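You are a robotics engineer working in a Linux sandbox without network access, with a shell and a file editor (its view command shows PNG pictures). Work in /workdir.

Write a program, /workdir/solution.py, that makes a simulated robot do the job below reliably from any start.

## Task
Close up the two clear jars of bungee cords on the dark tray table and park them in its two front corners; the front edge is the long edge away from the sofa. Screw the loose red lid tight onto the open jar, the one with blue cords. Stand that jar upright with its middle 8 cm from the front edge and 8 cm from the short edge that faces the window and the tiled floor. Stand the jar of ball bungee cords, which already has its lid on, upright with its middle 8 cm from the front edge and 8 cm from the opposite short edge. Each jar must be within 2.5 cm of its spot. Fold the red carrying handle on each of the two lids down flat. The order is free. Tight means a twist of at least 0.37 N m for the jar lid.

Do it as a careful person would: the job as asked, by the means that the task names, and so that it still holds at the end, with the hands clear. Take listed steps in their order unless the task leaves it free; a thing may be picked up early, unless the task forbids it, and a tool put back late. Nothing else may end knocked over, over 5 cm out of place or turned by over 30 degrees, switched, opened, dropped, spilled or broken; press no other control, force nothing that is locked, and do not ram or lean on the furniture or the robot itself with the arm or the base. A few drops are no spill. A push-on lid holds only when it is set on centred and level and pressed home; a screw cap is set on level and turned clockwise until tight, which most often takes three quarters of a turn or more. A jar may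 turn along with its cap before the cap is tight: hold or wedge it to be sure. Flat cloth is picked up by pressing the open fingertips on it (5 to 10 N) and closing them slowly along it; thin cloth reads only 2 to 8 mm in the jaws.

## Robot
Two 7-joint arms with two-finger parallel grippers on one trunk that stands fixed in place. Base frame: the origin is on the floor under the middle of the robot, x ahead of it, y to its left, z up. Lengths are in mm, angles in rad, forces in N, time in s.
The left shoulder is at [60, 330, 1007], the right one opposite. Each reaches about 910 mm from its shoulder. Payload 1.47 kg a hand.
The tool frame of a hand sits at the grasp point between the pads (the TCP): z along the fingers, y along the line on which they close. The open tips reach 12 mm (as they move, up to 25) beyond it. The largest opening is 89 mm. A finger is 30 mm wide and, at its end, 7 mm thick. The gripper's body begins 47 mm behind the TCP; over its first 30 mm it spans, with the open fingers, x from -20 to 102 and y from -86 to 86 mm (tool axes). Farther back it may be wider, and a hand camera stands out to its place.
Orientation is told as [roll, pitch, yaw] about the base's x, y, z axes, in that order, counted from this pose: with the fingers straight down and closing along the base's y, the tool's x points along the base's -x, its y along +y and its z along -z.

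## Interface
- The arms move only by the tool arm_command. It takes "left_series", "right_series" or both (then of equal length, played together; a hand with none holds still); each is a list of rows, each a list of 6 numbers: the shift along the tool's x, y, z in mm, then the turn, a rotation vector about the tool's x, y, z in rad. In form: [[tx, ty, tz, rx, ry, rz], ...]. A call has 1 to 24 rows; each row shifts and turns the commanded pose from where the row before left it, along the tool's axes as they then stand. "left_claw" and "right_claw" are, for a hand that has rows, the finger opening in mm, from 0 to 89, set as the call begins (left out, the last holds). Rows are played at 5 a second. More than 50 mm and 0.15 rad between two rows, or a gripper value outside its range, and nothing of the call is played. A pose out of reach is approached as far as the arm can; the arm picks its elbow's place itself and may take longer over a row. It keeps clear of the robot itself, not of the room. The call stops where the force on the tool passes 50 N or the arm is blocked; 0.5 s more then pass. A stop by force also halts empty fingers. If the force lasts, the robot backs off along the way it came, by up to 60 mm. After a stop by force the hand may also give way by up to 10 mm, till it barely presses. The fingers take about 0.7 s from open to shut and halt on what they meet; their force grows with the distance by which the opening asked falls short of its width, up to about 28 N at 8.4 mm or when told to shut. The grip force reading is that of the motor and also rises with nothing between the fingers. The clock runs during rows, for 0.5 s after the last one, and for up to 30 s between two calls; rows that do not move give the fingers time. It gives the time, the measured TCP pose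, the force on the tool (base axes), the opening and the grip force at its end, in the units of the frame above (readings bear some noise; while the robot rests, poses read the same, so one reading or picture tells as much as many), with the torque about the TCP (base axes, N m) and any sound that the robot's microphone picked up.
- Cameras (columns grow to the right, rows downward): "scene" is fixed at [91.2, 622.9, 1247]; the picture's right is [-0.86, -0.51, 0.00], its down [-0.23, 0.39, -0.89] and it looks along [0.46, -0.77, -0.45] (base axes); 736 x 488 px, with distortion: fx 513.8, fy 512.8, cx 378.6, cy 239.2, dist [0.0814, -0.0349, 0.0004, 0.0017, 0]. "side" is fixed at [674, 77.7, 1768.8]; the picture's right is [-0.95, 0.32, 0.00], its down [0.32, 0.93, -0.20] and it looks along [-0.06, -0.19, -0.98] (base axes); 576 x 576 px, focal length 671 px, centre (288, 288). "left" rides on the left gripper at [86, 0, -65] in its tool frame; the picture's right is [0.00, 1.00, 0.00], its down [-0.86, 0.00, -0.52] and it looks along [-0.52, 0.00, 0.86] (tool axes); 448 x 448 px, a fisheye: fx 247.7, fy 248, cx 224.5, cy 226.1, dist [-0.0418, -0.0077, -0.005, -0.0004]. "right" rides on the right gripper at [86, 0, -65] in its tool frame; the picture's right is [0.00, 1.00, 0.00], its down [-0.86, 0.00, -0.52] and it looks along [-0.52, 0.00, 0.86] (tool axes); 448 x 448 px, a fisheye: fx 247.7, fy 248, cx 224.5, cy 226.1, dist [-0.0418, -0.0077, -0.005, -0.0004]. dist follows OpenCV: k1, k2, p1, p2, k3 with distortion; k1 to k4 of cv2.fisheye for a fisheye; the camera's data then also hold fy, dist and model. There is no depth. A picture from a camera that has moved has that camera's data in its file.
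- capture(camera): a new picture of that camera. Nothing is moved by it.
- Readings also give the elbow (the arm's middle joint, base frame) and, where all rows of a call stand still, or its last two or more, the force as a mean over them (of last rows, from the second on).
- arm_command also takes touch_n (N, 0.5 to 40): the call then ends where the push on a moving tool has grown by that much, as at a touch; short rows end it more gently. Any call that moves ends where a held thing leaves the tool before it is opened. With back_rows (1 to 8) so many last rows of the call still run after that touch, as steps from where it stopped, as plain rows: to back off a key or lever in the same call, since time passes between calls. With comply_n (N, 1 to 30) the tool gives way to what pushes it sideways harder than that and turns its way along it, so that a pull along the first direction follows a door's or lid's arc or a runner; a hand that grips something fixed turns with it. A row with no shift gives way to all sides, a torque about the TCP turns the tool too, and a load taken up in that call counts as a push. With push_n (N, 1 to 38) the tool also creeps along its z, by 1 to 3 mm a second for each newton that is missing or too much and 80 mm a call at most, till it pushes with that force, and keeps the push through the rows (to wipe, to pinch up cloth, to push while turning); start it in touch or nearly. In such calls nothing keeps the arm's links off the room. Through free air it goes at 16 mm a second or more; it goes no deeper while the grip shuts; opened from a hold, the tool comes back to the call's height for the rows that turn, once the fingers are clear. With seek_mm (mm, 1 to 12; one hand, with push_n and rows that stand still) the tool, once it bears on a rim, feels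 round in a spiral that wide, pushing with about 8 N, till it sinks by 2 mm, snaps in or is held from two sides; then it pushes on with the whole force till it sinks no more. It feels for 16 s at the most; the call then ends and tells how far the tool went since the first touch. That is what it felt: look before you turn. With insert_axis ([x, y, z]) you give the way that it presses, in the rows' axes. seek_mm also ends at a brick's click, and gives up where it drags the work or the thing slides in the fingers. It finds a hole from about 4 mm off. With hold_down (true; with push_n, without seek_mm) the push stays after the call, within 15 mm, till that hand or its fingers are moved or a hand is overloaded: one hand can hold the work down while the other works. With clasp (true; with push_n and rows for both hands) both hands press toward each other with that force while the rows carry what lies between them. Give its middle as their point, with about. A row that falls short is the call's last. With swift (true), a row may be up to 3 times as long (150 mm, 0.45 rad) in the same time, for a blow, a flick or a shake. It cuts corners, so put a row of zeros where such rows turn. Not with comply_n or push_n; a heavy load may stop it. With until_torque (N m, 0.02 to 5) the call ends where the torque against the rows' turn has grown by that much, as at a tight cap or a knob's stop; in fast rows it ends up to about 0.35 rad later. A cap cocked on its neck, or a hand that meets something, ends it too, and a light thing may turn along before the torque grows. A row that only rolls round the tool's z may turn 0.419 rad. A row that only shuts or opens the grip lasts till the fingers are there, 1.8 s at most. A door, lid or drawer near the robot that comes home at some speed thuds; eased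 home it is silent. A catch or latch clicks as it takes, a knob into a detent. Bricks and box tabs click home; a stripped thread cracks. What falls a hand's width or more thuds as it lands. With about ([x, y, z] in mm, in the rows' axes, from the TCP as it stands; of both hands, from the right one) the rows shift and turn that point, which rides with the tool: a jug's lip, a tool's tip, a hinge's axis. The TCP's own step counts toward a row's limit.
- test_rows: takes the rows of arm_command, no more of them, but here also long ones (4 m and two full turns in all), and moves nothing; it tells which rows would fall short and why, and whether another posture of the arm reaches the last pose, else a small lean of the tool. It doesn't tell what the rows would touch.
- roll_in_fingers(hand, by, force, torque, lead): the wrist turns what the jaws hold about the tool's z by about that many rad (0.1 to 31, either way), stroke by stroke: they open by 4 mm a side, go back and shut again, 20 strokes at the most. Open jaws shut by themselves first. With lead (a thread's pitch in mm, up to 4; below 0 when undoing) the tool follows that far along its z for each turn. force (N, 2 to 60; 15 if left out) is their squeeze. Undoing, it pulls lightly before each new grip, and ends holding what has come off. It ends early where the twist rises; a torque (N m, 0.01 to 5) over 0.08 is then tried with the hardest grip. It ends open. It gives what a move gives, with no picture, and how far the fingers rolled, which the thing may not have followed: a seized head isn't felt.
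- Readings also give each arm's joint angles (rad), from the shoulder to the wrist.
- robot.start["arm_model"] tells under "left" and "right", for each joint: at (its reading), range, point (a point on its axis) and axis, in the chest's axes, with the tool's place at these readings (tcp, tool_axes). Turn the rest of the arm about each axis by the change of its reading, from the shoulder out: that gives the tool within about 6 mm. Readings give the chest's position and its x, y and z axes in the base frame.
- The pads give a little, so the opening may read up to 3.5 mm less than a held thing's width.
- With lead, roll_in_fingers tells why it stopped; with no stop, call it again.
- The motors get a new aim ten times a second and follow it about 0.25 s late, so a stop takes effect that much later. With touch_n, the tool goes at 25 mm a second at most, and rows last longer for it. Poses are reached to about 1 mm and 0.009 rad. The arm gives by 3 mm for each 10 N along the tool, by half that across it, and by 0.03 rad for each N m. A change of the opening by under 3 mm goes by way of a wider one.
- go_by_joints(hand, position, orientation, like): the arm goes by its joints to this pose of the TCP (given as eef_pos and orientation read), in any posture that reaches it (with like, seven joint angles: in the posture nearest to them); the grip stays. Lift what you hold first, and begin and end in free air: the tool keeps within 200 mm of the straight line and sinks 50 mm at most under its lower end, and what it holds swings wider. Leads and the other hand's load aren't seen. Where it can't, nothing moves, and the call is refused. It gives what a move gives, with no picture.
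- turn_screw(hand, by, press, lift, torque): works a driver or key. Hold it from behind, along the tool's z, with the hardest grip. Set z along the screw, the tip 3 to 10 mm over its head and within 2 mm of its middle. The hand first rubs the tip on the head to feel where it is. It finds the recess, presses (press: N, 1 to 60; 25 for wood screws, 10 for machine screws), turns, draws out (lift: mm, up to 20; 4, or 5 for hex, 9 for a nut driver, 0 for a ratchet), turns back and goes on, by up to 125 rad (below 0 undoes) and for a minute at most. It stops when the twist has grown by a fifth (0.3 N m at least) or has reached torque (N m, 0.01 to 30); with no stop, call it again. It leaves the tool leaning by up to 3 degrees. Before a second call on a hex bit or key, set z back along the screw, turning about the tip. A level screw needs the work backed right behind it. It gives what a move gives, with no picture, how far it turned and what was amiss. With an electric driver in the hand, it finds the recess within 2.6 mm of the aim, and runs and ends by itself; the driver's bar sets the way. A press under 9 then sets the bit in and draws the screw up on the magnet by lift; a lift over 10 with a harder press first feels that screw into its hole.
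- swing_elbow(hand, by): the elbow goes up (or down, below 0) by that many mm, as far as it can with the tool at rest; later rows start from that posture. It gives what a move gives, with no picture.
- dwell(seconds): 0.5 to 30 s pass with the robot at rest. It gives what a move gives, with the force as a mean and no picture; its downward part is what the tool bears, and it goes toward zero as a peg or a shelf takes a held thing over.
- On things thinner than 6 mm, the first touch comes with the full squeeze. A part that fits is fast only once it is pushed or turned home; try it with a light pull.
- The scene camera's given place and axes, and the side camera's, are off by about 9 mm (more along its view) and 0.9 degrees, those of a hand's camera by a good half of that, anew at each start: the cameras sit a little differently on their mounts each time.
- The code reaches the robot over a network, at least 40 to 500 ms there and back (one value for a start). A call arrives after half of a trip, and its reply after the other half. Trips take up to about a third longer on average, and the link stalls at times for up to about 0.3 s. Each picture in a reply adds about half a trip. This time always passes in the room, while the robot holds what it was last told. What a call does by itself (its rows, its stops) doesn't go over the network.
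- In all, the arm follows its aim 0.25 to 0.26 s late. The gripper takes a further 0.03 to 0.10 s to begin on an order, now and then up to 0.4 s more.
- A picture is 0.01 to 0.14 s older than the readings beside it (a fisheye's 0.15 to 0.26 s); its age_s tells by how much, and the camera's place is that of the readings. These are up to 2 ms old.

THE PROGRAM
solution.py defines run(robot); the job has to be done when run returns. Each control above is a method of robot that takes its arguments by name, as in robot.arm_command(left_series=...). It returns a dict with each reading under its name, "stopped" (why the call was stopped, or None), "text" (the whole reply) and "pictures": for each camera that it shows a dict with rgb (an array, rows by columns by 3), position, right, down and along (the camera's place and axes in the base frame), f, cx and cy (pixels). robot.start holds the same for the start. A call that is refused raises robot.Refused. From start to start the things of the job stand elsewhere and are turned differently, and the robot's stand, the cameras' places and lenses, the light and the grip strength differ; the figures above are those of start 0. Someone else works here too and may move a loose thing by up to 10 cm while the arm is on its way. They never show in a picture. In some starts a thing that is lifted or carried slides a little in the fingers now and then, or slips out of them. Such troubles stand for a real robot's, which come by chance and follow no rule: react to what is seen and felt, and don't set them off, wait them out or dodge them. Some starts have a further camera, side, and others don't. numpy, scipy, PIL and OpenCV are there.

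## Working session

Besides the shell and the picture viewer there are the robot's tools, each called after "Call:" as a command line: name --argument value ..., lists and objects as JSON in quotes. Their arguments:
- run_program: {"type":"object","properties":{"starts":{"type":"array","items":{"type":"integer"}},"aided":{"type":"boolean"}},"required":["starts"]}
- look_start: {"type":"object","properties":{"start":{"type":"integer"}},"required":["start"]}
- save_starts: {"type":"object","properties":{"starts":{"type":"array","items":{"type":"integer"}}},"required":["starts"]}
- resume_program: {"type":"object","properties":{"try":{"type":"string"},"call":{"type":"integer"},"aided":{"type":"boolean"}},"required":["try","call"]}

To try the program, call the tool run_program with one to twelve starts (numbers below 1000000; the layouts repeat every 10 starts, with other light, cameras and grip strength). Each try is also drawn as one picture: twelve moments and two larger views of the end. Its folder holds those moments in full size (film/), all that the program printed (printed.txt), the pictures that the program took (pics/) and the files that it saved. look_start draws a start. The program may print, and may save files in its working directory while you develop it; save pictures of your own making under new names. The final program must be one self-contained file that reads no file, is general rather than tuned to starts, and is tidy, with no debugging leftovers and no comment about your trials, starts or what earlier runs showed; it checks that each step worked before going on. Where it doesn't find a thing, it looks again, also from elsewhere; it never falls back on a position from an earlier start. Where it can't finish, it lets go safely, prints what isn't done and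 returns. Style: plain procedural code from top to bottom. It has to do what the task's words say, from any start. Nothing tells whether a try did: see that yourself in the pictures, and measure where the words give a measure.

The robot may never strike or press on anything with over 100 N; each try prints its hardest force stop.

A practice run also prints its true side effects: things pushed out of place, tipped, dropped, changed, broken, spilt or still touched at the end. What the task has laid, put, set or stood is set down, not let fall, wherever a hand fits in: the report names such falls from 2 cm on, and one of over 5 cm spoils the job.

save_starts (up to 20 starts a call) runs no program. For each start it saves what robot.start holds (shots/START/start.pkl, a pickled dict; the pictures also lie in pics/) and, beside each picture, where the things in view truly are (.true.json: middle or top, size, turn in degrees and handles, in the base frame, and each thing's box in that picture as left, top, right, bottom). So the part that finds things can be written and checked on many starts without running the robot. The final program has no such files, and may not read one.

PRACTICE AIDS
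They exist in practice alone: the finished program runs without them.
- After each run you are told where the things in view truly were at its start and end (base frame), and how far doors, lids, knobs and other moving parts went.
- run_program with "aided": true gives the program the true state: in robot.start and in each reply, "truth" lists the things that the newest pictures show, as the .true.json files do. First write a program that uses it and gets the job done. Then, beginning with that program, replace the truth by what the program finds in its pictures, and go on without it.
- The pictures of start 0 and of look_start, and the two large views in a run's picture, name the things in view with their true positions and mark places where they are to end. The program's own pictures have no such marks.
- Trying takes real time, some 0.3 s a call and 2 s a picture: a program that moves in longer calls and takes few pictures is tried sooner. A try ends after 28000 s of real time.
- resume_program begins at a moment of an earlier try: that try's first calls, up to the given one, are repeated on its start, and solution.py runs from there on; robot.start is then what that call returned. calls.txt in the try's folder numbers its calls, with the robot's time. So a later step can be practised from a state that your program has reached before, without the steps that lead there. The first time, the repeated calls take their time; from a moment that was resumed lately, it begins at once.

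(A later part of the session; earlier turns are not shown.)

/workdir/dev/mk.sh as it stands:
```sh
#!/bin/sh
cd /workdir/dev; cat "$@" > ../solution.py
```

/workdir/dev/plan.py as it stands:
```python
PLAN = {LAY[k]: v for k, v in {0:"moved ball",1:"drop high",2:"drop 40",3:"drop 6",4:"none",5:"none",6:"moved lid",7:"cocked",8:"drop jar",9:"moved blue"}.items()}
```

```bash
cd /workdir/dev; cat p1_core.py p2_vision.py p3_motion.py p4_job.py > v021_clean.py; python3 sm.py 021; cat lg.sh; grep -n "left the tool" -B14 -A22 ../runs/021_start41/log.txt | cut -c1-190 | head -70
```

```text
start40 seeks 1 strokes 3 [0.41, 0.44, 0.58] push FTFT Fmax 4 #65 mouth min 0.78 [657.  -53.8 659.9  -0. ] grips 2 2 edge [24.0, 24.8]
start41 seeks 1 strokes 3 [0.48, 0.54, 0.61] push FTT Fmax 4 #153 mouth min 0.76 [706.5  47.  659.9  -0. ] grips 3 2 edge [24.5, 18.8, 19.2]
      #89 stopped in row 10 (left hand): the held thing left the tool; the commanded pose is now the measured one heard: thud
      !! the left hand was held up on its way (stopped in row 10 (left hand): the held thing left the tool; the commanded pose is now the measured one)
start42 seeks 2 strokes 3 [0.4, 0.5, 0.57] push FTT Fmax 4 #198 mouth min 0.85 [657.5  46.2 660.   -0. ] grips 2 1 edge [22.5, 21.5, 22.2]
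start43 seeks 2 strokes 3 [0.5, 0.53, 0.57] push TT Fmax 6 #94 mouth min 0.85 [705.8 -52.2 659.9  -0. ] grips 2 1 edge [17.5, 17.8, 18.0]
start44 seeks 2 strokes 3 [0.39, 0.47, 0.65] push FTT Fmax 6 #94 mouth min 0.72 [656.5  -3.5 659.9  -0. ] grips 2 1 edge [21.0, 21.8, 22.0]
start45 seeks 1 strokes 3 [0.44, 0.29, 0.57] push FTT Fmax 4 #263 mouth min 0.73 [707.5 -53.2 659.9  -0. ] grips 2 2 edge [19.5, 19.8]
start46 seeks 1 strokes 3 [0.4, 0.42, 0.57] push FTFT Fmax 4 #174 mouth min 0.79 [707.5  48.  659.8  -0. ] grips 3 2 edge [19.2, 18.8]
start47 seeks 1 strokes 3 [0.45, 0.44, 0.57] push FTT Fmax 4 #196 mouth min 0.80 [657.5  -2.5 659.8  -0. ] grips 2 1 edge [17.2, 18.0]
start48 seeks 1 strokes 3 [0.52, 0.49, 0.63] push FTTT Fmax 4 #281 mouth min 0.77 [658.  -53.8 659.9  -0. ] grips 2 1 edge [22.5, 22.0]
start49 seeks 1 strokes 3 [0.44, 0.52, 0.59] push FTT Fmax 5 #196 mouth min 0.69 [656.2 -53.2 659.9   0. ] grips 2 1 edge [20.2, 20.0]
#!/bin/sh
# lg.sh dir from to [width]
awk "/$2/{f=1} /$3/{if(f)exit} f" /workdir/runs/$1/log.txt | sed 's/ q \[[^]]*\]//; s/^ *//; s/np\.float[0-9]*//g; s/; the commanded pose.*//' | grep -v '^> \(measure\|find_mouth\)\|^= (array' | cut -c1-${4:-200}
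110-      > measure the loose lid
111-        = [618.2 199.6 659.9]
112-    #80 t191 arm l 11  [619.4, 199.2, 744.4] F [0.2, -0.2, -0.6] Tz 0.01 w 88.8 q [ 0.1  0.7  0.2  1.8 -0.2  0.7  0.5] 
113-    #81 t193 arm l 1  [617.6, 199.5, 744.8] F [-0.1, 0.3, 0.3] Tz -0.01 w 88.8 q [ 0.1  0.7  0.2  1.8 -0.2  0.7  0.5] 
114-    #83 cap 18 left 
115-    > measure the loose lid
116-      = [617.4 198.8 659.9]
117-    #84 t196 arm l 1  [617.2, 198.6, 726.5] F [-0.1, 0.6, -0.4] Tz -0.02 w 88.8 q [ 0.1  0.7  0.2  1.8 -0.2  0.7  0.5] 
118-    #85 t199 arm l 10 {'touch_n': 4.0} [615.8, 198.8, 681.3] F [-0.6, 0.2, 0.3] Tz -0.05 w 88.8 q [ 0.1  0.8  0.1  1.8 -0.2  0.6  0.5] 
119-    #86 t201 arm l 5 {'left_claw': 0.0} [615.4, 198.8, 681.1] F [0.0, -0.3, 0.3] Tz 0.0 w 74.8 q [ 0.1  0.8  0.1  1.8 -0.2  0.6  0.5] 
120-  > press_lid_on left
121-    > lid_edge left
122-      #88 cap 19 left 
123-      = 24.5
124:    #89 t206 arm l 10  [617.4, 197.2, 917.1] F [0.9, -0.2, 2.4] Tz -0.01 w 0.0 q [ 0.1  0.4  0.2  1.7 -0.1  1.   0.5] stopped in row 10 (left hand): the held thing left the tool; the com
125:    !! the left hand was held up on its way (stopped in row 10 (left hand): the held thing left the tool; the commanded pose is now the measured one)
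126:  !! the left hand was held up on its way (stopped in row 10 (left hand): the held thing left the tool; the commanded pose is now the measured one)
127-> clear_hands
128-  > let_go left
129-    #90 t209 arm l 5 {'left_claw': 89.0} [614.8, 197.7, 910.2] F [-1.0, 0.2, -0.5] Tz -0.01 w 88.6 q [ 0.1  0.4  0.2  1.7 -0.1  1.   0.5] 
130-    #91 t211 arm l 4  [614.4, 198.2, 996.4] F [0.5, 0.1, 0.4] Tz 0.01 w 88.6 q [ 0.1  0.3  0.2  1.5 -0.1  1.3  0.5] 
131-  #92 t213 go_ l 0  [449.5, 450.3, 1080.2] F [0.5, -0.2, 0.1] Tz 0.02 w 88.6 q [-0.3 -0.6 -0.   2.5 -0.   0.8  0. ] 
132-  > let_go right
133-    #93 t215 arm r 5 {'right_claw': 89.0} [597.3, 47.1, 800.3] F [-0.2, 0.1, -0.4] Tz -0.01 w 88.8 q [ 0.6  0.7  0.1  2.  -2.6  0.9 -0.3] 
134-    #94 t217 arm r 7  [505.4, 17.4, 804.0] F [0.1, 0.5, 0.9] Tz 0.0 w 88.8 q [ 0.7  0.5  0.1  2.4 -2.5  1.  -0.3] 
135-    #95 t220 arm r 10  [506.5, 17.4, 1062.3] F [0.0, 0.1, -0.2] Tz -0.01 w 88.8 q [ 0.6 -0.1  0.1  2.3 -2.1  0.5 -0.8] 
136-  #96 t224 go_ r 0  [449.5, -449.6, 1079.7] F [0.1, 1.3, -0.4] Tz 0.01 w 88.8 q [-0.3 -0.7 -0.   2.5 -0.   0.7  0. ] 
137-  > let_go left
138-  > let_go right
139-> survey
140-  #97 t226 go_ l 0  [543.9, 175.3, 1017.6] F [-0.3, 0.3, 0.5] Tz -0.01 w 88.6 q [ 0.3 -0.2  0.   2.7 -0.  -0.3  0. ] 
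141-  #99 cap 20 left 
142-  #100 t231 go_ l 0  [584.9, -80.9, 1018.2] F [1.0, -0.8, 0.7] Tz -0.03 w 88.6 q [ 1.1  0.6 -0.2  1.3 -0.7  1.2  1.7] 
143-  #102 cap 21 left 
144-  #103 t238 go_ l 0  [675.3, 270.8, 1017.6] F [0.3, 0.6, 0.2] Tz 0.02 w 88.6 q [-0.4  0.4  0.3  1.6  0.9  1.2 -1.8] 
145-  #105 cap 22 left 
146-  #106 t243 go_ l 0  [684.9, 120.5, 1048.2] F [-0.5, -0.7, 0.6] Tz 0.03 w 88.6 q [ 0.3  0.6 -0.   1.1  0.   1.4  0. ] 
147-  #108 cap 23 left 
148-  #109 t248 go_ l 0  [450.1, 450.4, 1080.2] F [-0.2, 0.0, -0.2] Tz 0.0 w 88.6 q [-0.3 -0.6 -0.   2.5 -0.   0.8  0. ] 
```

View /workdir/runs/021_start41/film.png

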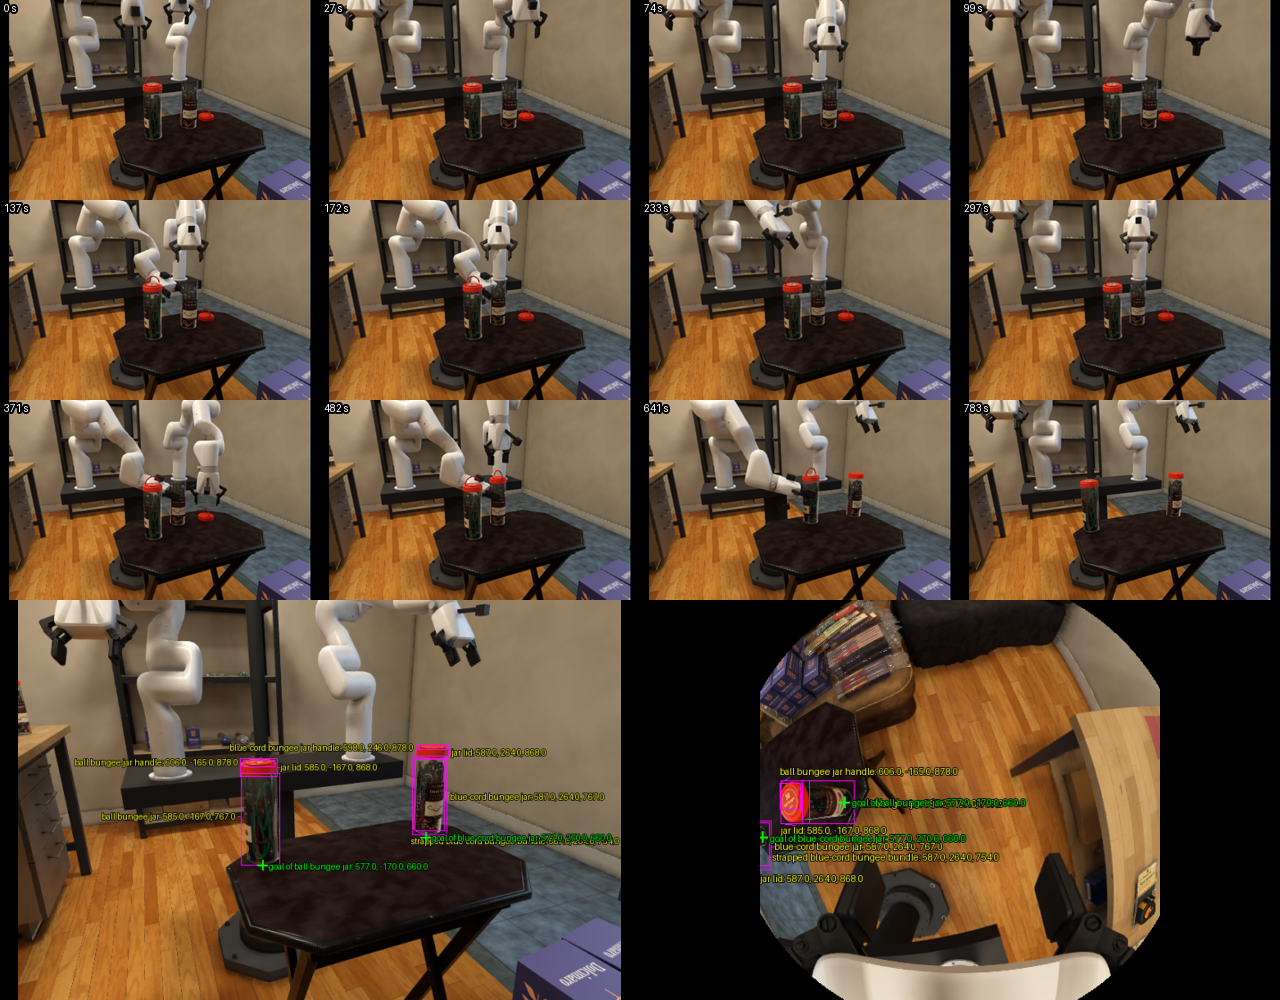

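```bash
cd /workdir/dev; cat > /tmp/d.py <<'E'
import glob,re,numpy as np
for run in ('017','018','019','021'):
  for d in sorted(glob.glob('/workdir/runs/%s_start*'%run),key=lambda d:int(d.split('start')[1])):
    L=open(d+'/log.txt').read().split('\n')
    first={}; out=[]
    tb=[l for l in L if l.strip().startswith('table')]
    if not tb: continue
    pts=[np.array([float(x) for x in m.replace(',',' ').split()]) for m in re.findall(r'array\(\[([^]]*)\]',tb[0])]
    if len(pts)<3: continue
    S=dict(zip(('blue cords','ball cords','loose lid'),pts))
    seen=False; done=set()
    for i,l in enumerate(L):
        if l is tb[0]: seen=True
        if not seen: continue
        m=re.search(r'> (carry_jar|press_lid_on|put_lid_down|seat_lid)',l)
        m2=re.search(r'> measure the (?:jar of )?(.*)',l)
        if m2:
            k=m2[1].strip(); cur=k
            for j in range(i+1,i+5):
                r=re.search(r'= \[([^]]*)\]',L[j])
                if r:
                    p=np.array([float(x) for x in r[1].split()])
                    if k not in done: first[k]=max(first.get(k,0),np.linalg.norm((p-S[k])[:2]))
                    break
        if "_claw': 0.0" in l and 'cur' in dir(): done.add(cur)
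    print(run,d.split('_')[-1],{k[:5]:round(v) for k,v in first.items()},end=' | ')
  print()
E
python3 - < /tmp/d.py; grep -n "slid in" -B6 -A12 ../runs/021_start46/log.txt | sed 's/ q \[[^]]*\]//' | cut -c1-170 | head -40; grep -n "measure the loose lid" -A1 ../runs/021_start41/log.txt | grep = 
```

```text
017 start20 {'blue ': 1, 'loose': 1, 'ball ': 1} | 017 start21 {'blue ': 0, 'loose': 1, 'ball ': 1} | 017 start22 {'blue ': 0, 'loose': 1, 'ball ': 1} | 017 start23 {'blue ': 0, 'loose': 2, 'ball ': 2} | 017 start24 {'blue ': 1, 'loose': 1, 'ball ': 1} | 017 start25 {'blue ': 1, 'loose': 1, 'ball ': 1} | 017 start26 {'blue ': 1, 'loose': 2, 'ball ': 2} | 017 start28 {'blue ': 2, 'loose': 1, 'ball ': 1} | 
018 start27 {'blue ': 0, 'loose': 1, 'ball ': 1} | 018 start29 {'blue ': 2, 'loose': 1, 'ball ': 1} | 018 start30 {'blue ': 1, 'loose': 1, 'ball ': 1} | 018 start31 {'blue ': 0, 'loose': 2, 'ball ': 1} | 018 start32 {'blue ': 0, 'loose': 1, 'ball ': 1} | 018 start33 {'blue ': 0, 'loose': 1, 'ball ': 2} | 018 start34 {'blue ': 1, 'loose': 2, 'ball ': 0} | 018 start35 {'blue ': 2, 'loose': 2, 'ball ': 1} | 018 start36 {'blue ': 0, 'loose': 1, 'ball ': 1} | 018 start37 {'blue ': 0, 'loose': 1, 'ball ': 1} | 018 start38 {'blue ': 2, 'loose': 2, 'ball ': 1} | 018 start39 {'blue ': 1, 'loose': 1, 'ball ': 0} | 
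019 start22 {'blue ': 0, 'loose': 1, 'ball ': 2} | 019 start24 {'blue ': 1, 'loose': 3, 'ball ': 4} | 019 start28 {'blue ': 1, 'loose': 1, 'ball ': 1} | 019 start34 {'blue ': 1, 'loose': 2, 'ball ': 1} | 019 start35 {'blue ': 0, 'loose': 6, 'ball ': 4} | 019 start38 {'blue ': 2, 'loose': 2, 'ball ': 1} | 
021 start40 {'blue ': 2, 'loose': 3, 'ball ': 3} | 021 start41 {'blue ': 1, 'loose': 1, 'ball ': 1} | 021 start42 {'blue ': 1, 'loose': 1, 'ball ': 2} | 021 start43 {'blue ': 0, 'loose': 1, 'ball ': 1} | 021 start44 {'blue ': 2, 'loose': 1, 'ball ': 2} | 021 start45 {'blue ': 1, 'loose': 2, 'ball ': 1} | 021 start46 {'blue ': 0, 'loose': 2, 'ball ': 3} | 021 start47 {'blue ': 1, 'loose': 1, 'ball ': 0} | 021 start48 {'blue ': 1, 'loose': 1, 'ball ': 2} | 021 start49 {'blue ': 2, 'loose': 2, 'ball ': 2} | 
111-        = [618.2 199.6 659.9]
116-      = [617.4 198.8 659.9]
238-        = [616.9 198.6 659.9]
243-      = [616.3 197.5 659.9]
```

```bash
cd /workdir/dev; ls -d ../runs/020_*; for d in ../runs/020_*; do echo $d $(grep -h inject $d/printed.txt | head -1); done; d=$(grep -l "inject drop 6" ../runs/020_*/printed.txt | xargs dirname); cat $d/printed.txt | head -20; grep -n "### inject" -B8 -A26 $d/log.txt | sed 's/ q \[[^]]*\]//' | cut -c1-230
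```

```text
../runs/020_start20
../runs/020_start21
../runs/020_start22
../runs/020_start23
../runs/020_start24
../runs/020_start26
../runs/020_start27
../runs/020_start28
../runs/020_start29
../runs/020_start35
../runs/020_start20 inject moved ball
../runs/020_start21
../runs/020_start22 inject drop 40
../runs/020_start23 inject drop 6
../runs/020_start24
../runs/020_start26 inject moved lid
../runs/020_start27 inject cocked
../runs/020_start28 inject drop jar
../runs/020_start29 inject moved blue
../runs/020_start35
inject drop 6
Setback: the loose lid slipped out of the left hand.
Setback: the loose lid is not found.
Setback: the loose lid is not found.
Not done: the loose lid is not screwed tight; the handle of the jar of ball cords is not folded; the jar of ball cords is not in its corner; the handle of the jar of blue cords is not folded; the jar of blue cords is not in its corner.
calls 163 pics 38 t 352 cpu 45
121-      #87 cap 19 left blue[605.  16. 768.] ball[ 737. -144.  767.] bh[670. 157. 681.]
122-      = 20.75
123-    #88 t203 arm l 10  [668.2, 155.7, 954.4] F [0.1, 0.0, -0.8] Tz -0.01 w 73.6 
124-    #89 t205 arm l 7  [604.0, 17.9, 934.2] F [-0.9, -0.8, -0.1] Tz 0.02 w 73.6 
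125-    > lid_edge left
126-      #91 cap 20 left blue[605.  16. 768.] ball[ 737. -144.  767.] bh[605.  17. 934.]
127-      = 21.5
128-    #92 t209 arm l 3 {'touch_n': 4.0} [602.9, 17.2, 902.2] F [0.7, 0.8, -0.2] Tz -0.02 w 73.6 
129:    ### inject drop 6
130-    #93 t211 arm l 5 {'left_claw': 89.0} [603.0, 17.1, 902.4] F [0.5, 0.3, 0.0] Tz 0.01 w 88.9 
131-    #94 t214 arm l 5 {'left_claw': 0.0} [600.6, 10.5, 908.4] F [-3.0, -5.4, 7.2] Tz 0.01 w 51.9 
132-    !! the loose lid slipped out of the left hand
133-  !! the loose lid slipped out of the left hand
134-> clear_hands
135-  > let_go left
136-    #95 t217 arm l 5 {'left_claw': 89.0} [599.6, 9.2, 908.6] F [-0.2, -0.6, -0.5] Tz 0.01 w 88.3 
137-    #96 t218 arm l 4  [603.3, 15.8, 991.5] F [-0.1, 0.6, 0.7] Tz 0.01 w 88.3 
138-  #97 t221 go_ l 0  [449.9, 450.1, 1079.8] F [0.6, -0.2, -0.4] Tz 0.02 w 88.3 
139-  > let_go right
140-    #98 t223 arm r 5 {'right_claw': 89.0} [599.3, 15.3, 800.0] F [-0.2, 0.7, 0.2] Tz 0.01 w 88.8 
141-    #99 t225 arm r 7  [506.0, -10.8, 803.9] F [0.5, -0.5, 0.0] Tz -0.02 w 88.8  heard: thud
142-    #100 t228 arm r 10  [507.3, -8.2, 1064.3] F [-2.0, -0.2, -0.7] Tz 0.01 w 88.8  heard: thud, thud
143-  #101 t232 go_ r 0  [449.9, -450.2, 1080.0] F [-1.1, 0.0, -0.3] Tz 0.01 w 88.8 
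144-> survey
145-  #102 t234 go_ l 0  [542.7, 73.1, 1016.6] F [-0.5, -0.6, -0.8] Tz 0.03 w 88.3 
146-  #104 cap 21 left blue[604.  16. 767.] ball[ 737. -144.  767.] bh[135. 247.  22.]
147-  #105 t239 go_ l 0  [583.2, -179.9, 1017.8] F [-0.5, 0.0, 0.5] Tz 0.0 w 88.3 
148-  #107 cap 22 left blue[604.  16. 767.] ball[ 737. -144.  767.] bh[135. 247.  22.]
149-  #108 t246 go_ l 0  [676.4, 169.9, 1016.8] F [-1.4, 0.1, -0.6] Tz 0.01 w 88.3 
150-  #110 cap 23 left blue[604.  16. 767.] ball[ 737. -144.  767.] bh[135. 247.  22.]
151-  #111 t250 go_ l 0  [687.1, 29.0, 1047.8] F [-0.6, 0.2, 0.9] Tz 0.02 w 88.3 
152-  #113 cap 24 left blue[604.  16. 767.] ball[ 737. -144.  767.] bh[135. 247.  22.]
153-  #114 t255 go_ l 0  [449.9, 450.1, 1079.8] F [0.1, -0.4, 0.2] Tz 0.03 w 88.3 
154-  #115 t258 go_ r 0  [543.7, -182.4, 1018.0] F [-0.7, -0.2, 0.2] Tz -0.01 w 88.8 
155-  #117 cap 25 right blue[604.  16. 767.] ball[ 737. -144.  767.] bh[135. 247.  22.]
```

```bash
cd /workdir/dev; echo 'PLAN = {LAY[k]: v for k, v in {0:"cocked",1:"drop 40",2:"moved lid",3:"moved blue",4:"drop 40",5:"none",6:"moved ball",7:"cocked",8:"drop jar",9:"moved blue"}.items()}' > plan.py; ./mk.sh p1_core.py p2_vision.py p3_motion.py p4_job.py h.py inj.py plan.py
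```

```text
(no output)
```

Call:
run_program --starts '[20,21,24,27,26]' --aided true

```text
start 20: the program ran to its end; ended at 865 s after 470 calls; force stops 0; side effects: none; picture: runs/022_start20/film.png
truly, at the start (base frame, mm): blue-cord bungee jar middle [768.0, -20.0, 767.0], turned -90.0 degrees; tray table top [657.0, -50.0, 660.0], turned -90.0 degrees; blue-cord bungee jar handle middle [730.0, 100.0, 702.0], turned to 90.0 degrees (shut 0.0, open 100.0); ball bungee jar middle [798.0, -200.0, 767.0], turned -90.0 degrees; ball bungee jar handle middle [798.0, -201.0, 899.0], turned to 90.0 degrees (shut 0.0, open 100.0)
truly, at the end (base frame, mm): blue-cord bungee jar middle [533.0, 162.0, 767.0], turned -58.0 degrees; tray table top [657.0, -50.0, 660.0], turned -90.0 degrees; blue-cord bungee jar handle middle [520.0, 178.0, 878.0], turned to -0.0 degrees (shut 0.0, open 100.0); ball bungee jar middle [535.0, -268.0, 767.0], turned -91.0 degrees; ball bungee jar handle middle [556.0, -265.0, 878.0], turned to -0.0 degrees (shut 0.0, open 100.0); jar lid middle [535.0, -268.0, 868.0], turned -91.0 degrees; jar lid middle [534.0, 162.0, 868.0], turned 131.0 degrees; strapped ball bungee bundle middle [535.0, -268.0, 754.0], turned -60.0 degrees; strapped blue-cord bungee bundle middle [534.0, 162.0, 754.0], turned 32.0 degrees
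truly, parts that move: blue-cord bungee jar handle turns from 0 (shut) to 100 (open) degrees: 90 at the start, -0 to 90 on the way, -0 at the end; ball bungee jar handle turns from 0 (shut) to 100 (open) degrees: 90 at the start, -0 to 90 on the way, -0 at the end
inject cocked
Setback: the lid is cocked on the neck.
Setback: the right hand was held up on its way (stopped in row 5 (right hand): the force on the tool changed by as much as was asked; the commanded pose now lies on the row's line, as far along as the tool got).
Done.
calls 470 pics 84 t 865 cpu 54

start 21: the program ran to its end; ended at 368 s after 196 calls; force stops 0; side effects: none; picture: runs/022_start21/film.png
truly, at the start (base frame, mm): blue-cord bungee jar middle [655.0, 80.0, 767.0], turned -90.0 degrees; tray table top [707.0, 50.0, 660.0], turned -90.0 degrees; blue-cord bungee jar handle middle [617.0, 200.0, 702.0], turned to 90.0 degrees (shut 0.0, open 100.0); ball bungee jar middle [685.0, -100.0, 767.0], turned -90.0 degrees; ball bungee jar handle middle [685.0, -101.0, 899.0], turned to 90.0 degrees (shut 0.0, open 100.0); jar lid middle [685.0, -100.0, 868.0], turned -90.0 degrees; strapped blue-cord bungee bundle middle [655.0, 80.0, 754.0], turned -2.0 degrees
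truly, at the end (base frame, mm): blue-cord bungee jar middle [569.0, 9.0, 767.0], turned -93.0 degrees; tray table top [707.0, 50.0, 660.0], turned -90.0 degrees; blue-cord bungee jar handle middle [1066.0, 90.0, 508.0], turned to 57.9 degrees (shut 0.0, open 100.0); ball bungee jar middle [685.0, -100.0, 767.0], turned -90.0 degrees; ball bungee jar handle middle [685.0, -101.0, 899.0], turned to 90.0 degrees (shut 0.0, open 100.0)
truly, parts that move: blue-cord bungee jar handle turns from 0 (shut) to 100 (open) degrees: 90 at the start, 47.4 to 90 on the way, 57.9 at the end; ball bungee jar handle turns from 0 (shut) to 100 (open) degrees: 90 at the start, 90 to 90 on the way, 90 at the end
inject drop 40
Setback: the loose lid slipped out of the left hand.
Setback: the jar of blue cords is not where it was last seen.
Setback: the loose lid is not found.
Not done: the loose lid is not screwed tight; the handle of the jar of ball cords is not folded; the jar of ball cords is not in its corner; the handle of the jar of blue cords is not folded; the jar of blue cords is not in its corner.
calls 196 pics 43 t 368 cpu 33

start 24: the program ran to its end; ended at 315 s after 164 calls; force stops 0; side effects: jar bail is still touched; picture: runs/022_start24/film.png
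truly, at the start (base frame, mm): blue-cord bungee jar middle [657.0, -44.0, 767.0], turned -90.0 degrees; tray table top [657.0, 0.0, 660.0], turned -90.0 degrees; blue-cord bungee jar handle middle [619.0, 76.0, 702.0], turned to 90.0 degrees (shut 0.0, open 100.0); ball bungee jar middle [687.0, -224.0, 767.0], turned -90.0 degrees; ball bungee jar handle middle [687.0, -225.0, 899.0], turned to 90.0 degrees (shut 0.0, open 100.0); strapped blue-cord bungee bundle middle [657.0, -44.0, 754.0], turned -2.0 degrees; jar lid middle [687.0, -224.0, 868.0], turned -90.0 degrees
truly, at the end (base frame, mm): blue-cord bungee jar middle [516.0, -37.0, 767.0], turned -61.0 degrees; tray table top [657.0, 0.0, 660.0], turned -90.0 degrees; blue-cord bungee jar handle middle [151.0, 81.0, 58.0], turned to 90.7 degrees (shut 0.0, open 100.0); ball bungee jar middle [687.0, -224.0, 767.0], turned -90.0 degrees; ball bungee jar handle middle [687.0, -225.0, 899.0], turned to 90.0 degrees (shut 0.0, open 100.0); jar lid middle [687.0, -224.0, 868.0], turned -90.0 degrees
truly, parts that move: blue-cord bungee jar handle turns from 0 (shut) to 100 (open) degrees: 90 at the start, 90 to 90.7 on the way, 90.7 at the end; ball bungee jar handle turns from 0 (shut) to 100 (open) degrees: 90 at the start, 90 to 90 on the way, 90 at the end
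inject drop 40
Setback: the loose lid slipped out of the left hand.
Setback: the loose lid is not found.
Setback: the loose lid is not found.
Not done: the loose lid is not screwed tight; the handle of the jar of ball cords is not folded; the jar of ball cords is not in its corner; the handle of the jar of blue cords is not folded; the jar of blue cords is not in its corner.
calls 164 pics 38 t 315 cpu 31

start 27: the program ran to its end; ended at 589 s after 290 calls; force stops 0; side effects: none; picture: runs/022_start27/film.png
truly, at the start (base frame, mm): blue-cord bungee jar middle [724.0, 30.0, 767.0], turned -90.0 degrees; tray table top [657.0, 0.0, 660.0], turned -90.0 degrees; blue-cord bungee jar handle middle [686.0, 150.0, 702.0], turned to 90.0 degrees (shut 0.0, open 100.0); ball bungee jar middle [754.0, -150.0, 767.0], turned -90.0 degrees; ball bungee jar handle middle [754.0, -151.0, 899.0], turned to 90.0 degrees (shut 0.0, open 100.0)
truly, at the end (base frame, mm): blue-cord bungee jar middle [587.0, -4.0, 767.0], turned -79.0 degrees; tray table top [657.0, 0.0, 660.0], turned -90.0 degrees; blue-cord bungee jar handle middle [588.0, -4.0, 903.0], turned to 90.0 degrees (shut 0.0, open 100.0); ball bungee jar middle [754.0, -150.0, 767.0], turned -90.0 degrees; ball bungee jar handle middle [754.0, -151.0, 899.0], turned to 90.0 degrees (shut 0.0, open 100.0)
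truly, parts that move: blue-cord bungee jar handle turns from 0 (shut) to 100 (open) degrees: 90 at the start, 90 to 90 on the way, 90 at the end; ball bungee jar handle turns from 0 (shut) to 100 (open) degrees: 90 at the start, 90 to 90 on the way, 90 at the end
inject cocked
Setback: the lid is cocked on the neck.
Setback: the right hand was held up on its way (stopped in row 4 (right hand): the force on the tool changed by as much as was asked; the commanded pose now lies on the row's line, as far along as the tool got).
Setback: the lid is cocked on the neck.
Not done: the loose lid is not screwed tight; the handle of the jar of ball cords is not folded; the jar of ball cords is not in its corner; the handle of the jar of blue cords is not folded; the jar of blue cords is not in its corner.
calls 290 pics 56 t 589 cpu 38

start 26: the program ran to its end; ended at 728 s after 323 calls; force stops 0; side effects: none; picture: runs/022_start26/film.png
truly, at the start (base frame, mm): blue-cord bungee jar middle [841.0, 80.0, 767.0], turned -90.0 degrees; tray table top [707.0, 50.0, 660.0], turned -90.0 degrees; blue-cord bungee jar handle middle [803.0, 200.0, 702.0], turned to 90.0 degrees (shut 0.0, open 100.0); ball bungee jar middle [871.0, -100.0, 767.0], turned -90.0 degrees; ball bungee jar handle middle [871.0, -101.0, 899.0], turned to 90.0 degrees (shut 0.0, open 100.0)
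truly, at the end (base frame, mm): blue-cord bungee jar middle [587.0, 264.0, 767.0], turned -58.0 degrees; tray table top [707.0, 50.0, 660.0], turned -90.0 degrees; blue-cord bungee jar handle middle [588.0, 243.0, 878.0], turned to -0.0 degrees (shut 0.0, open 100.0); ball bungee jar middle [585.0, -167.0, 767.0], turned -88.0 degrees; ball bungee jar handle middle [606.0, -163.0, 878.0], turned to -0.0 degrees (shut 0.0, open 100.0); jar lid middle [587.0, 264.0, 868.0], turned -86.0 degrees; jar lid middle [585.0, -167.0, 868.0], turned -88.0 degrees; strapped blue-cord bungee bundle middle [587.0, 264.0, 754.0], turned 32.0 degrees
truly, parts that move: blue-cord bungee jar handle turns from 0 (shut) to 100 (open) degrees: 90 at the start, -0 to 100 on the way, -0 at the end; ball bungee jar handle turns from 0 (shut) to 100 (open) degrees: 90 at the start, -0 to 90 on the way, -0 at the end
inject moved ball
Setback: something on the table has been moved.
Done.
calls 323 pics 58 t 728 cpu 44
```

```bash
cd /workdir/dev; ./mk.sh p1_core.py p2_vision.py p3_motion.py p4_job.py; for s in 21 24; do echo "=== $s"; grep -n "### inject" -B3 -A24 ../runs/022_start$s/log.txt | sed 's/ q \[[^]]*\]//; s/; the commanded pose.*//; s/ball\[[^]]*\]//' | cut -c1-170; done
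```

```text
=== 21
123-      = 21.75
124-    #89 t177 arm l 10  [615.6, 196.2, 954.7] F [-0.9, 0.1, -0.9] Tz -0.01 w 75.8 
125-    #90 t180 arm l 10  [602.2, 52.7, 934.2] F [0.4, -0.2, -0.9] Tz -0.02 w 75.8 
126:    ### inject drop 40
127-    #91 t182 arm l 5 {'left_claw': 89.0} [602.4, 52.9, 934.1] F [-0.2, 0.5, -0.5] Tz 0.02 w 88.9 
128-    #92 t184 arm l 5 {'left_claw': 0.0} [602.3, 52.6, 934.2] F [-0.2, -2.3, 0.5] Tz -0.68 w 12.4 
129-    > lid_edge left
130-      #94 cap 20 left blue[602.  50. 768.]  bh[608.  61. 890.]
131-      = 40.0
132-    !! the loose lid slipped out of the left hand
133-  !! the loose lid slipped out of the left hand
134-> clear_hands
135-  > let_go left
136-    #95 t187 arm l 5 {'left_claw': 89.0} [602.2, 52.5, 934.2] F [0.1, -0.1, 0.2] Tz 0.03 w 88.2 
137-    #96 t190 arm l 3  [603.3, 51.9, 997.3] F [-1.2, -0.1, 0.3] Tz 0.02 w 88.2 
138-  #97 t192 go_ l 0  [450.0, 450.2, 1079.2] F [0.4, 0.0, -0.4] Tz -0.02 w 88.2 
139-  > let_go right
140-    #98 t194 arm r 5 {'right_claw': 89.0} [598.3, 48.0, 799.3] F [-0.8, -0.8, -0.3] Tz -0.01 w 88.9 
141-    #99 t196 arm r 7  [506.3, 20.0, 804.0] F [0.5, 0.5, 0.2] Tz 0.0 w 88.9 
142-    #100 t198 arm r 10  [507.3, 20.3, 1065.0] F [0.4, 0.0, -0.2] Tz 0.0 w 88.9 
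143-  #101 t202 go_ r 0  [449.7, -450.1, 1080.2] F [-0.1, 0.3, -0.5] Tz 0.01 w 88.9 
144-  > let_go left
145-  > let_go right
146-> survey
147-  #102 t204 go_ l 0  [543.6, 177.3, 1016.1] F [-0.3, -1.0, 0.4] Tz 0.03 w 88.2 
148-  #104 cap 21 left blue[602.  50. 767.]  bh[605.  63. 888.]
149-  #105 t208 go_ l 0  [584.4, -77.7, 1016.9] F [0.9, -0.6, 1.0] Tz -0.04 w 88.2 
150-  #107 cap 22 left blue[602.  50. 767.]  bh[605.  63. 888.]
=== 24
124-      = 21.75
125-    #90 t180 arm l 10  [618.2, 75.3, 952.6] F [0.3, 0.7, -0.2] Tz 0.0 w 75.5 
126-    #91 t182 arm l 7  [513.6, -37.3, 937.0] F [-0.5, -0.1, -0.4] Tz -0.01 w 75.5 
127:    ### inject drop 40
128-    #92 t184 arm l 5 {'left_claw': 89.0} [513.7, -37.1, 936.8] F [0.9, -0.1, 0.6] Tz -0.01 w 88.6  heard: thud
129-    #93 t186 arm l 5 {'left_claw': 0.0} [513.7, -37.1, 936.8] F [0.1, -0.9, 0.8] Tz -0.03 w 0.2 
130-    > lid_edge left
131-      #95 cap 20 left blue[516. -37. 767.]  bh[155.  96.  72.]
132-      = 8.0
133-    !! the loose lid slipped out of the left hand
134-  !! the loose lid slipped out of the left hand
135-> clear_hands
136-  > let_go left
137-    #96 t190 arm l 5 {'left_claw': 89.0} [513.7, -37.1, 936.8] F [0.0, -0.7, 0.5] Tz -0.02 w 88.7 
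138-    #97 t191 arm l 3  [514.8, -36.9, 997.4] F [1.5, 0.4, 0.9] Tz 0.02 w 88.7 
139-  #98 t194 go_ l 0  [450.9, 449.7, 1079.9] F [0.3, 0.0, 1.0] Tz 0.0 w 88.7 
140-  > let_go right
141-    #99 t196 arm r 5 {'right_claw': 89.0} [514.6, -40.1, 799.9] F [-0.3, 1.0, 0.5] Tz 0.01 w 88.5 
142-    #100 t198 arm r 7  [485.0, -134.8, 804.4] F [-0.4, -0.3, -1.0] Tz -0.03 w 88.5 
143-    #101 t201 arm r 10  [486.3, -131.8, 1060.9] F [0.3, 1.2, -0.6] Tz 0.03 w 88.5 
144-  #102 t205 go_ r 0  [450.1, -450.4, 1079.6] F [0.5, 0.6, 0.2] Tz -0.02 w 88.5 
145-  > let_go left
146-  > let_go right
147-> survey
148-  #103 t208 go_ l 0  [493.5, 124.3, 1018.3] F [0.0, -1.0, 0.2] Tz 0.0 w 88.7 
149-  #105 cap 21 left blue[516. -37. 767.]  bh[155.  96.  72.]
150-  #106 t212 go_ l 0  [534.7, -128.2, 1018.4] F [0.2, 0.1, 0.4] Tz -0.01 w 88.7 
151-  #108 cap 22 left blue[516. -37. 767.]  bh[155.  96.  72.]
```

```bash
cd /workdir/dev; for s in 20 27; do echo "=== $s"; awk '/> take_lid_off/{f=1;n=0} f{print; n++} n>22{f=0}' ../runs/022_start$s/log.txt | sed 's/ q \[[^]]*\]//; s/; the commanded pose.*//; s/ball\[[^]]*\]//; s/^ *//' | cut -c1-200 | head -48; done
```

```text
=== 20
> take_lid_off right
#187 t345 arm r 11  [586.1, -55.5, 935.3] F [-0.3, -0.3, -0.6] Tz -0.01 w 88.9 
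#188 t346 arm r 1  [586.0, -55.4, 936.8] F [0.2, 0.7, 0.2] Tz -0.02 w 88.9 
#189 t348 arm r 10 {'touch_n': 4.0} [585.8, -57.2, 887.4] F [-0.2, 0.0, 0.9] Tz 0.06 w 88.9 
#190 t350 arm r 5 {'right_claw': 0.0} [586.3, -56.4, 888.7] F [1.7, 2.0, 2.0] Tz -0.01 w 76.1 
#191 t354 arm r 17  [585.4, -55.5, 889.5] F [0.7, 2.6, 2.1] Tz 0.01 w 76.1 
#192 t356 arm r 8 {'touch_n': 8.0} [585.3, -56.6, 893.0] F [0.7, 1.8, -1.6] Tz 0.11 w 76.1 stopped in row 5 (right hand): the force on the tool changed by as much as was asked
!! the right hand was held up on its way (stopped in row 5 (right hand): the force on the tool changed by as much as was asked
> clear_hands
> let_go right
#193 t358 arm r 5 {'right_claw': 89.0} [585.8, -57.2, 894.4] F [0.5, -0.6, -0.6] Tz -0.02 w 88.9 
#194 t359 arm r 5  [585.5, -57.6, 996.1] F [-0.1, -0.7, 0.2] Tz 0.01 w 88.9 
#195 t362 go_ r 0  [450.1, -449.5, 1080.2] F [-0.4, 0.3, 0.5] Tz 0.01 w 88.9 
> let_go left
#196 t364 arm l 5 {'left_claw': 89.0} [584.8, -55.9, 802.3] F [-0.5, -0.2, 0.7] Tz -0.03 w 88.9 
#197 t366 arm l 7  [561.3, 41.5, 806.5] F [0.2, 1.2, 0.0] Tz -0.01 w 88.9 
#198 t369 arm l 10  [561.4, 40.4, 1064.0] F [0.7, 0.1, 0.5] Tz 0.04 w 88.9 
#199 t371 go_ l 0  [450.2, 450.3, 1080.5] F [0.1, 0.0, 0.5] Tz 0.0 w 88.9 
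> let_go right
> let_go left
> survey
#200 t373 go_ l 0  [492.8, 72.1, 1018.2] F [-0.2, -1.3, 0.2] Tz 0.03 w 88.9 
#202 cap 39 left blue[586. -57. 767.]  bh[586. -57. 884.]
> take_lid_off right
#262 t475 arm r 11  [586.1, -54.5, 937.0] F [0.0, 0.0, -1.2] Tz 0.0 w 88.9 
#263 t475 arm r 1  [586.1, -54.7, 936.2] F [0.8, -0.5, 0.3] Tz -0.04 w 88.9 
#264 t478 arm r 10 {'touch_n': 4.0} [585.6, -56.8, 886.6] F [0.4, 0.2, 0.9] Tz 0.04 w 88.9 
#265 t480 arm r 5 {'right_claw': 0.0} [586.3, -55.9, 888.1] F [1.1, 2.7, 1.9] Tz -0.01 w 73.7 
#266 t484 arm r 17  [585.7, -54.0, 888.3] F [1.4, 2.2, 1.9] Tz 0.01 w 73.7 
#267 t486 arm r 8 {'touch_n': 8.0} [585.1, -56.5, 922.6] F [0.6, -0.6, -0.1] Tz -0.03 w 73.7 
> put_lid_down right
#268 t487 arm r 3  [585.5, -55.5, 979.2] F [-0.4, 0.5, 0.3] Tz -0.01 w 73.7 
#269 t493 arm r 24  [553.7, -229.4, 716.2] F [0.3, 0.3, -0.4] Tz -0.02 w 73.7 
#270 t494 arm r 1  [553.6, -229.7, 697.6] F [1.0, 0.1, -0.9] Tz -0.02 w 73.7 
#271 t496 arm r 22 {'touch_n': 2.0} [554.1, -229.2, 687.3] F [-0.4, 0.3, -0.2] Tz -0.02 w 73.7 stopped in row 10 (right hand): the force on the tool changed by as much as was asked
#272 t498 arm r 5 {'right_claw': 89.0} [554.1, -229.3, 687.3] F [0.3, 0.2, -0.4] Tz -0.03 w 88.8 
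> sight right the jar of blue cords
#273 t501 arm r 10  [552.7, -230.3, 954.2] F [1.0, -0.2, -0.7] Tz -0.03 w 88.8 
#274 t504 arm r 11  [550.6, -74.4, 960.1] F [-0.6, 0.5, 0.0] Tz 0.0 w 88.8 
#276 cap 54 right blue[586. -53. 767.]  bh[ 554. -230.  681.]
> measure the jar of blue cords
> find_mouth
= (array([586. , -54.2, 660. ]), np.float32(0.75565964), np.float32(1.0))
= [586.  -54.2 660. ]
> seat_lid right
> grip_lid right
=== 27
> take_lid_off right
#167 t342 arm r 11  [587.9, -6.6, 936.3] F [0.8, -0.2, 0.3] Tz -0.02 w 88.8 
#168 t343 arm r 1  [586.0, -7.5, 935.9] F [-0.5, 0.9, 0.5] Tz -0.02 w 88.8 
#169 t345 arm r 10 {'touch_n': 4.0} [586.9, -6.6, 886.6] F [-0.3, -0.4, -1.0] Tz -0.01 w 88.8 
#170 t348 arm r 5 {'right_claw': 0.0} [587.3, -5.9, 887.5] F [0.0, -0.2, 0.6] Tz -0.03 w 76.2 
#171 t352 arm r 17  [587.5, -6.5, 888.2] F [0.6, 0.5, 3.3] Tz 0.0 w 76.2 
#172 t353 arm r 8 {'touch_n': 8.0} [587.1, -7.4, 892.1] F [-0.2, 0.1, -2.9] Tz 0.07 w 76.2 stopped in row 4 (right hand): the force on the tool changed by as much as was asked
!! the right hand was held up on its way (stopped in row 4 (right hand): the force on the tool changed by as much as was asked
> clear_hands
> let_go right
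#173 t355 arm r 5 {'right_claw': 89.0} [586.7, -6.7, 892.9] F [0.5, 0.2, 0.2] Tz 0.0 w 88.7 
#174 t357 arm r 5  [587.1, -7.3, 996.7] F [-0.4, -0.4, -0.4] Tz 0.02 w 88.7 
#175 t359 go_ r 0  [450.1, -450.7, 1079.8] F [0.0, 0.1, 0.6] Tz 0.02 w 88.7 
> let_go left
#176 t361 arm l 5 {'left_claw': 89.0} [586.0, -4.0, 802.2] F [-0.1, -0.8, 0.3] Tz -0.03 w 88.8 
#177 t364 arm l 7  [557.6, 89.1, 805.5] F [-0.5, 0.3, 0.6] Tz -0.04 w 88.8 
#178 t366 arm l 10  [557.2, 87.6, 1062.9] F [0.3, -0.1, 0.4] Tz -0.03 w 88.8 
#179 t369 go_ l 0  [450.0, 450.1, 1079.8] F [0.7, 1.3, 0.0] Tz 0.01 w 88.8 
> let_go right
> let_go left
> survey
#180 t371 go_ l 0  [493.7, 122.3, 1018.6] F [0.2, -0.1, 0.0] Tz 0.0 w 88.8 
#182 cap 36 left blue[587.  -7. 767.]  bh[587.  -7. 884.]
> take_lid_off right
#242 t481 arm r 11  [587.7, -5.6, 936.7] F [-0.6, -0.1, 0.2] Tz -0.01 w 88.7 
#243 t482 arm r 1  [587.6, -5.6, 936.6] F [0.4, 0.9, 0.2] Tz 0.0 w 88.7 
#244 t484 arm r 10 {'touch_n': 4.0} [587.4, -6.6, 886.9] F [0.2, 0.9, 0.9] Tz 0.01 w 88.7 
#245 t486 arm r 5 {'right_claw': 0.0} [587.5, -6.0, 888.3] F [0.1, 2.0, 2.1] Tz 0.0 w 75.2 
#246 t490 arm r 17  [587.2, -6.1, 888.2] F [-0.7, 1.8, 2.9] Tz -0.02 w 75.2 
#247 t493 arm r 8 {'touch_n': 8.0} [587.4, -6.3, 922.8] F [-0.4, -0.2, 0.3] Tz 0.0 w 75.2 
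> put_lid_down right
#248 t494 arm r 3  [588.0, -6.0, 978.1] F [0.0, -0.1, 0.2] Tz -0.02 w 75.2 
#249 t500 arm r 24  [552.7, -178.7, 698.7] F [-0.2, -0.4, -0.2] Tz -0.01 w 75.2 
#250 t503 arm r 22 {'touch_n': 2.0} [552.5, -179.4, 686.9] F [-0.2, 0.4, 0.6] Tz 0.01 w 75.2 stopped in row 10 (right hand): the force on the tool changed by as much as was asked
#251 t505 arm r 5 {'right_claw': 89.0} [552.5, -179.4, 686.8] F [0.3, 0.7, -0.4] Tz -0.01 w 88.7 
> sight right the jar of blue cords
#252 t508 arm r 10  [551.9, -179.7, 954.4] F [-0.5, -0.5, 0.1] Tz 0.0 w 88.7 
#253 t511 arm r 11  [551.9, -26.6, 960.6] F [0.2, 0.3, 0.2] Tz 0.0 w 88.7 
#255 cap 51 right blue[588.  -5. 767.]  bh[ 552. -179.  681.]
> measure the jar of blue cords
> find_mouth
= (array([587.1,  -6.2, 659.7]), np.float32(0.79156846), np.float32(1.0))
= [587.1  -6.2 659.7]
> seat_lid right
> grip_lid right
> sight right the loose lid
```

```bash
cd /workdir/dev; sed -n '165,290p' ../runs/022_start21/log.txt | sed 's/ q \[[^]]*\]//; s/; the commanded pose.*//; s/ball\[[^]]*\]//; s/^ *//; s/np\.float[0-9]*//g' | grep -v '^> measure\|go_ ' | cut -c1-170 | head -75
```

```text
table [706.5  49.5 659.7   0. ] [array([602.1,  59.6, 659.7]), array([ 684.5, -100. ,  659.7]), None] blue[602.  50. 767.]  bh[605.  63. 888.]
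> hold_for_work the jar of blue cords
> grip_jar the jar of blue cords
> sight left the jar of blue cords
#128 t248 arm l 11  [568.3, 78.9, 958.3] F [-0.5, 0.5, 0.3] Tz 0.02 w 88.2 
#130 cap 29 left blue[602.  50. 767.]  bh[605.  63. 888.]
= [603.9  55.  659.7]
#131 t250 arm l 2  [565.2, 77.7, 998.1] F [-0.2, -0.1, 0.4] Tz 0.01 w 88.2 
#134 t266 arm l 13 {'touch_n': 3.0} [557.3, 154.0, 798.1] F [0.8, -1.1, -0.3] Tz -0.01 w 88.2 
#135 t270 arm r 13  [570.8, 31.6, 959.3] F [0.5, 0.5, 0.2] Tz 0.05 w 88.9 
#137 cap 30 right blue[602.  50. 767.]  bh[605.  63. 888.]
= [605.9  54.4 659.7]
#138 t273 arm l 1  [573.9, 130.9, 799.8] F [0.7, 0.0, -0.4] Tz -0.01 w 88.2 
#139 t274 arm l 2  [581.8, 111.7, 801.1] F [1.0, 0.0, -0.5] Tz 0.02 w 88.2 
#141 cap 31 right blue[602.  50. 767.]  bh[605.  63. 888.]
= [600.6  56.  659.7]
#142 t277 arm l 4  [592.1, 83.1, 800.6] F [0.9, 0.5, 0.1] Tz -0.03 w 88.2 
#143 t278 arm l 1  [588.9, 81.8, 799.5] F [-0.8, -1.0, 0.5] Tz -0.01 w 88.2 
#145 cap 32 right blue[602.  50. 767.]  bh[605.  63. 888.]
= [600.8  55.9 659.7]
#146 t281 arm l 3  [599.4, 59.2, 799.2] F [0.2, 0.3, 0.6] Tz -0.01 w 88.2 
#148 cap 33 right blue[602.  50. 767.]  bh[605.  63. 888.]
= [601.7  54.7 659.7]
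#149 t285 arm l 5 {'left_claw': 0.0} [599.5, 59.0, 799.7] F [0.5, -0.5, -0.8] Tz -0.02 w 68.4  heard: thud, thud
#150 t286 arm r 2  [571.1, 32.2, 996.4] F [0.1, -0.4, -0.5] Tz 0.01 w 88.9 
> carry_jar left
#152 t290 arm l 3  [599.9, 57.7, 810.9] F [-0.4, 0.1, -3.1] Tz 0.0 w 68.4 
#154 t294 arm l 3 {'touch_n': 2.5} [563.6, 16.4, 813.2] F [-0.4, 0.0, -2.9] Tz 0.03 w 68.4 
#155 t295 arm l 1 {'touch_n': 2.5} [566.3, 18.4, 811.7] F [0.3, 0.0, -3.5] Tz 0.0 w 68.4 
#156 t298 arm l 15 {'touch_n': 2.0} [567.5, 19.1, 799.7] F [0.4, -0.2, -0.4] Tz -0.01 w 68.4 stopped in row 10 (left hand): the force on the tool changed by as much as wa
= True
> renew_grip left
#157 t300 arm l 5 {'left_claw': 89.0} [567.5, 19.0, 799.7] F [0.1, -0.4, -0.1] Tz 0.01 w 88.9 
> sight right the jar of blue cords
#158 t303 arm r 12  [532.8, -3.5, 960.7] F [0.2, -0.5, -0.8] Tz 0.02 w 88.9 
#160 cap 34 right blue[569.   9. 767.]  bh[1056.   95.  491.]
= None
!! the jar of blue cords is not where it was last seen
!! the jar of blue cords is not where it was last seen
!! the jar of blue cords is not where it was last seen
> clear_hands
> let_go right
#161 t306 arm r 2  [534.0, -6.2, 993.9] F [0.0, 0.0, -0.3] Tz -0.02 w 88.9 
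> let_go left
#163 t310 arm l 7  [537.6, 112.6, 803.9] F [-0.4, -1.1, -0.6] Tz -0.01 w 88.9 
#164 t313 arm l 10  [537.5, 111.0, 1060.9] F [-0.6, 0.5, -0.6] Tz -0.01 w 88.9 
> let_go right
> let_go left
> survey
#168 cap 35 left blue[569.   9. 767.]  bh[1056.   95.  491.]
#171 cap 36 left blue[569.   9. 767.]  bh[1056.   95.  491.]
#174 cap 37 left blue[569.   9. 767.]  bh[1056.   95.  491.]
#177 cap 38 left blue[569.   9. 767.]  bh[1056.   95.  491.]
#181 cap 39 right blue[569.   9. 767.]  bh[1056.   95.  491.]
#184 cap 40 right blue[569.   9. 767.]  bh[1056.   95.  491.]
#187 cap 41 right blue[569.   9. 767.]  bh[1056.   95.  491.]
#190 cap 42 right blue[569.   9. 767.]  bh[1056.   95.  491.]
> sight left the jar of blue cords
#192 t363 arm l 11  [534.6, 34.6, 960.8] F [0.4, 1.0, 1.2] Tz 0.01 w 88.9 
#194 cap 43 left blue[569.   9. 767.]  bh[1056.   95.  491.]
> find_mouth
= (array([568.5,   9.8, 659.7]), (0.73275733), (0.9999323))
= [568.5   9.8 659.7]
#195 t366 arm l 2  [532.6, 31.9, 996.9] F [0.4, 0.4, 0.2] Tz 0.0 w 88.9 
table [706.5  49.5 659.7   0. ] [array([568.5,   9.8, 659.7]), array([ 684.6, -100.1,  659.7]), None] blue[569.   9. 767.]  bh[1056.   95.  491.]
> clear_hands
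> let_go left
> let_go right
> let_go left
> let_go right
```

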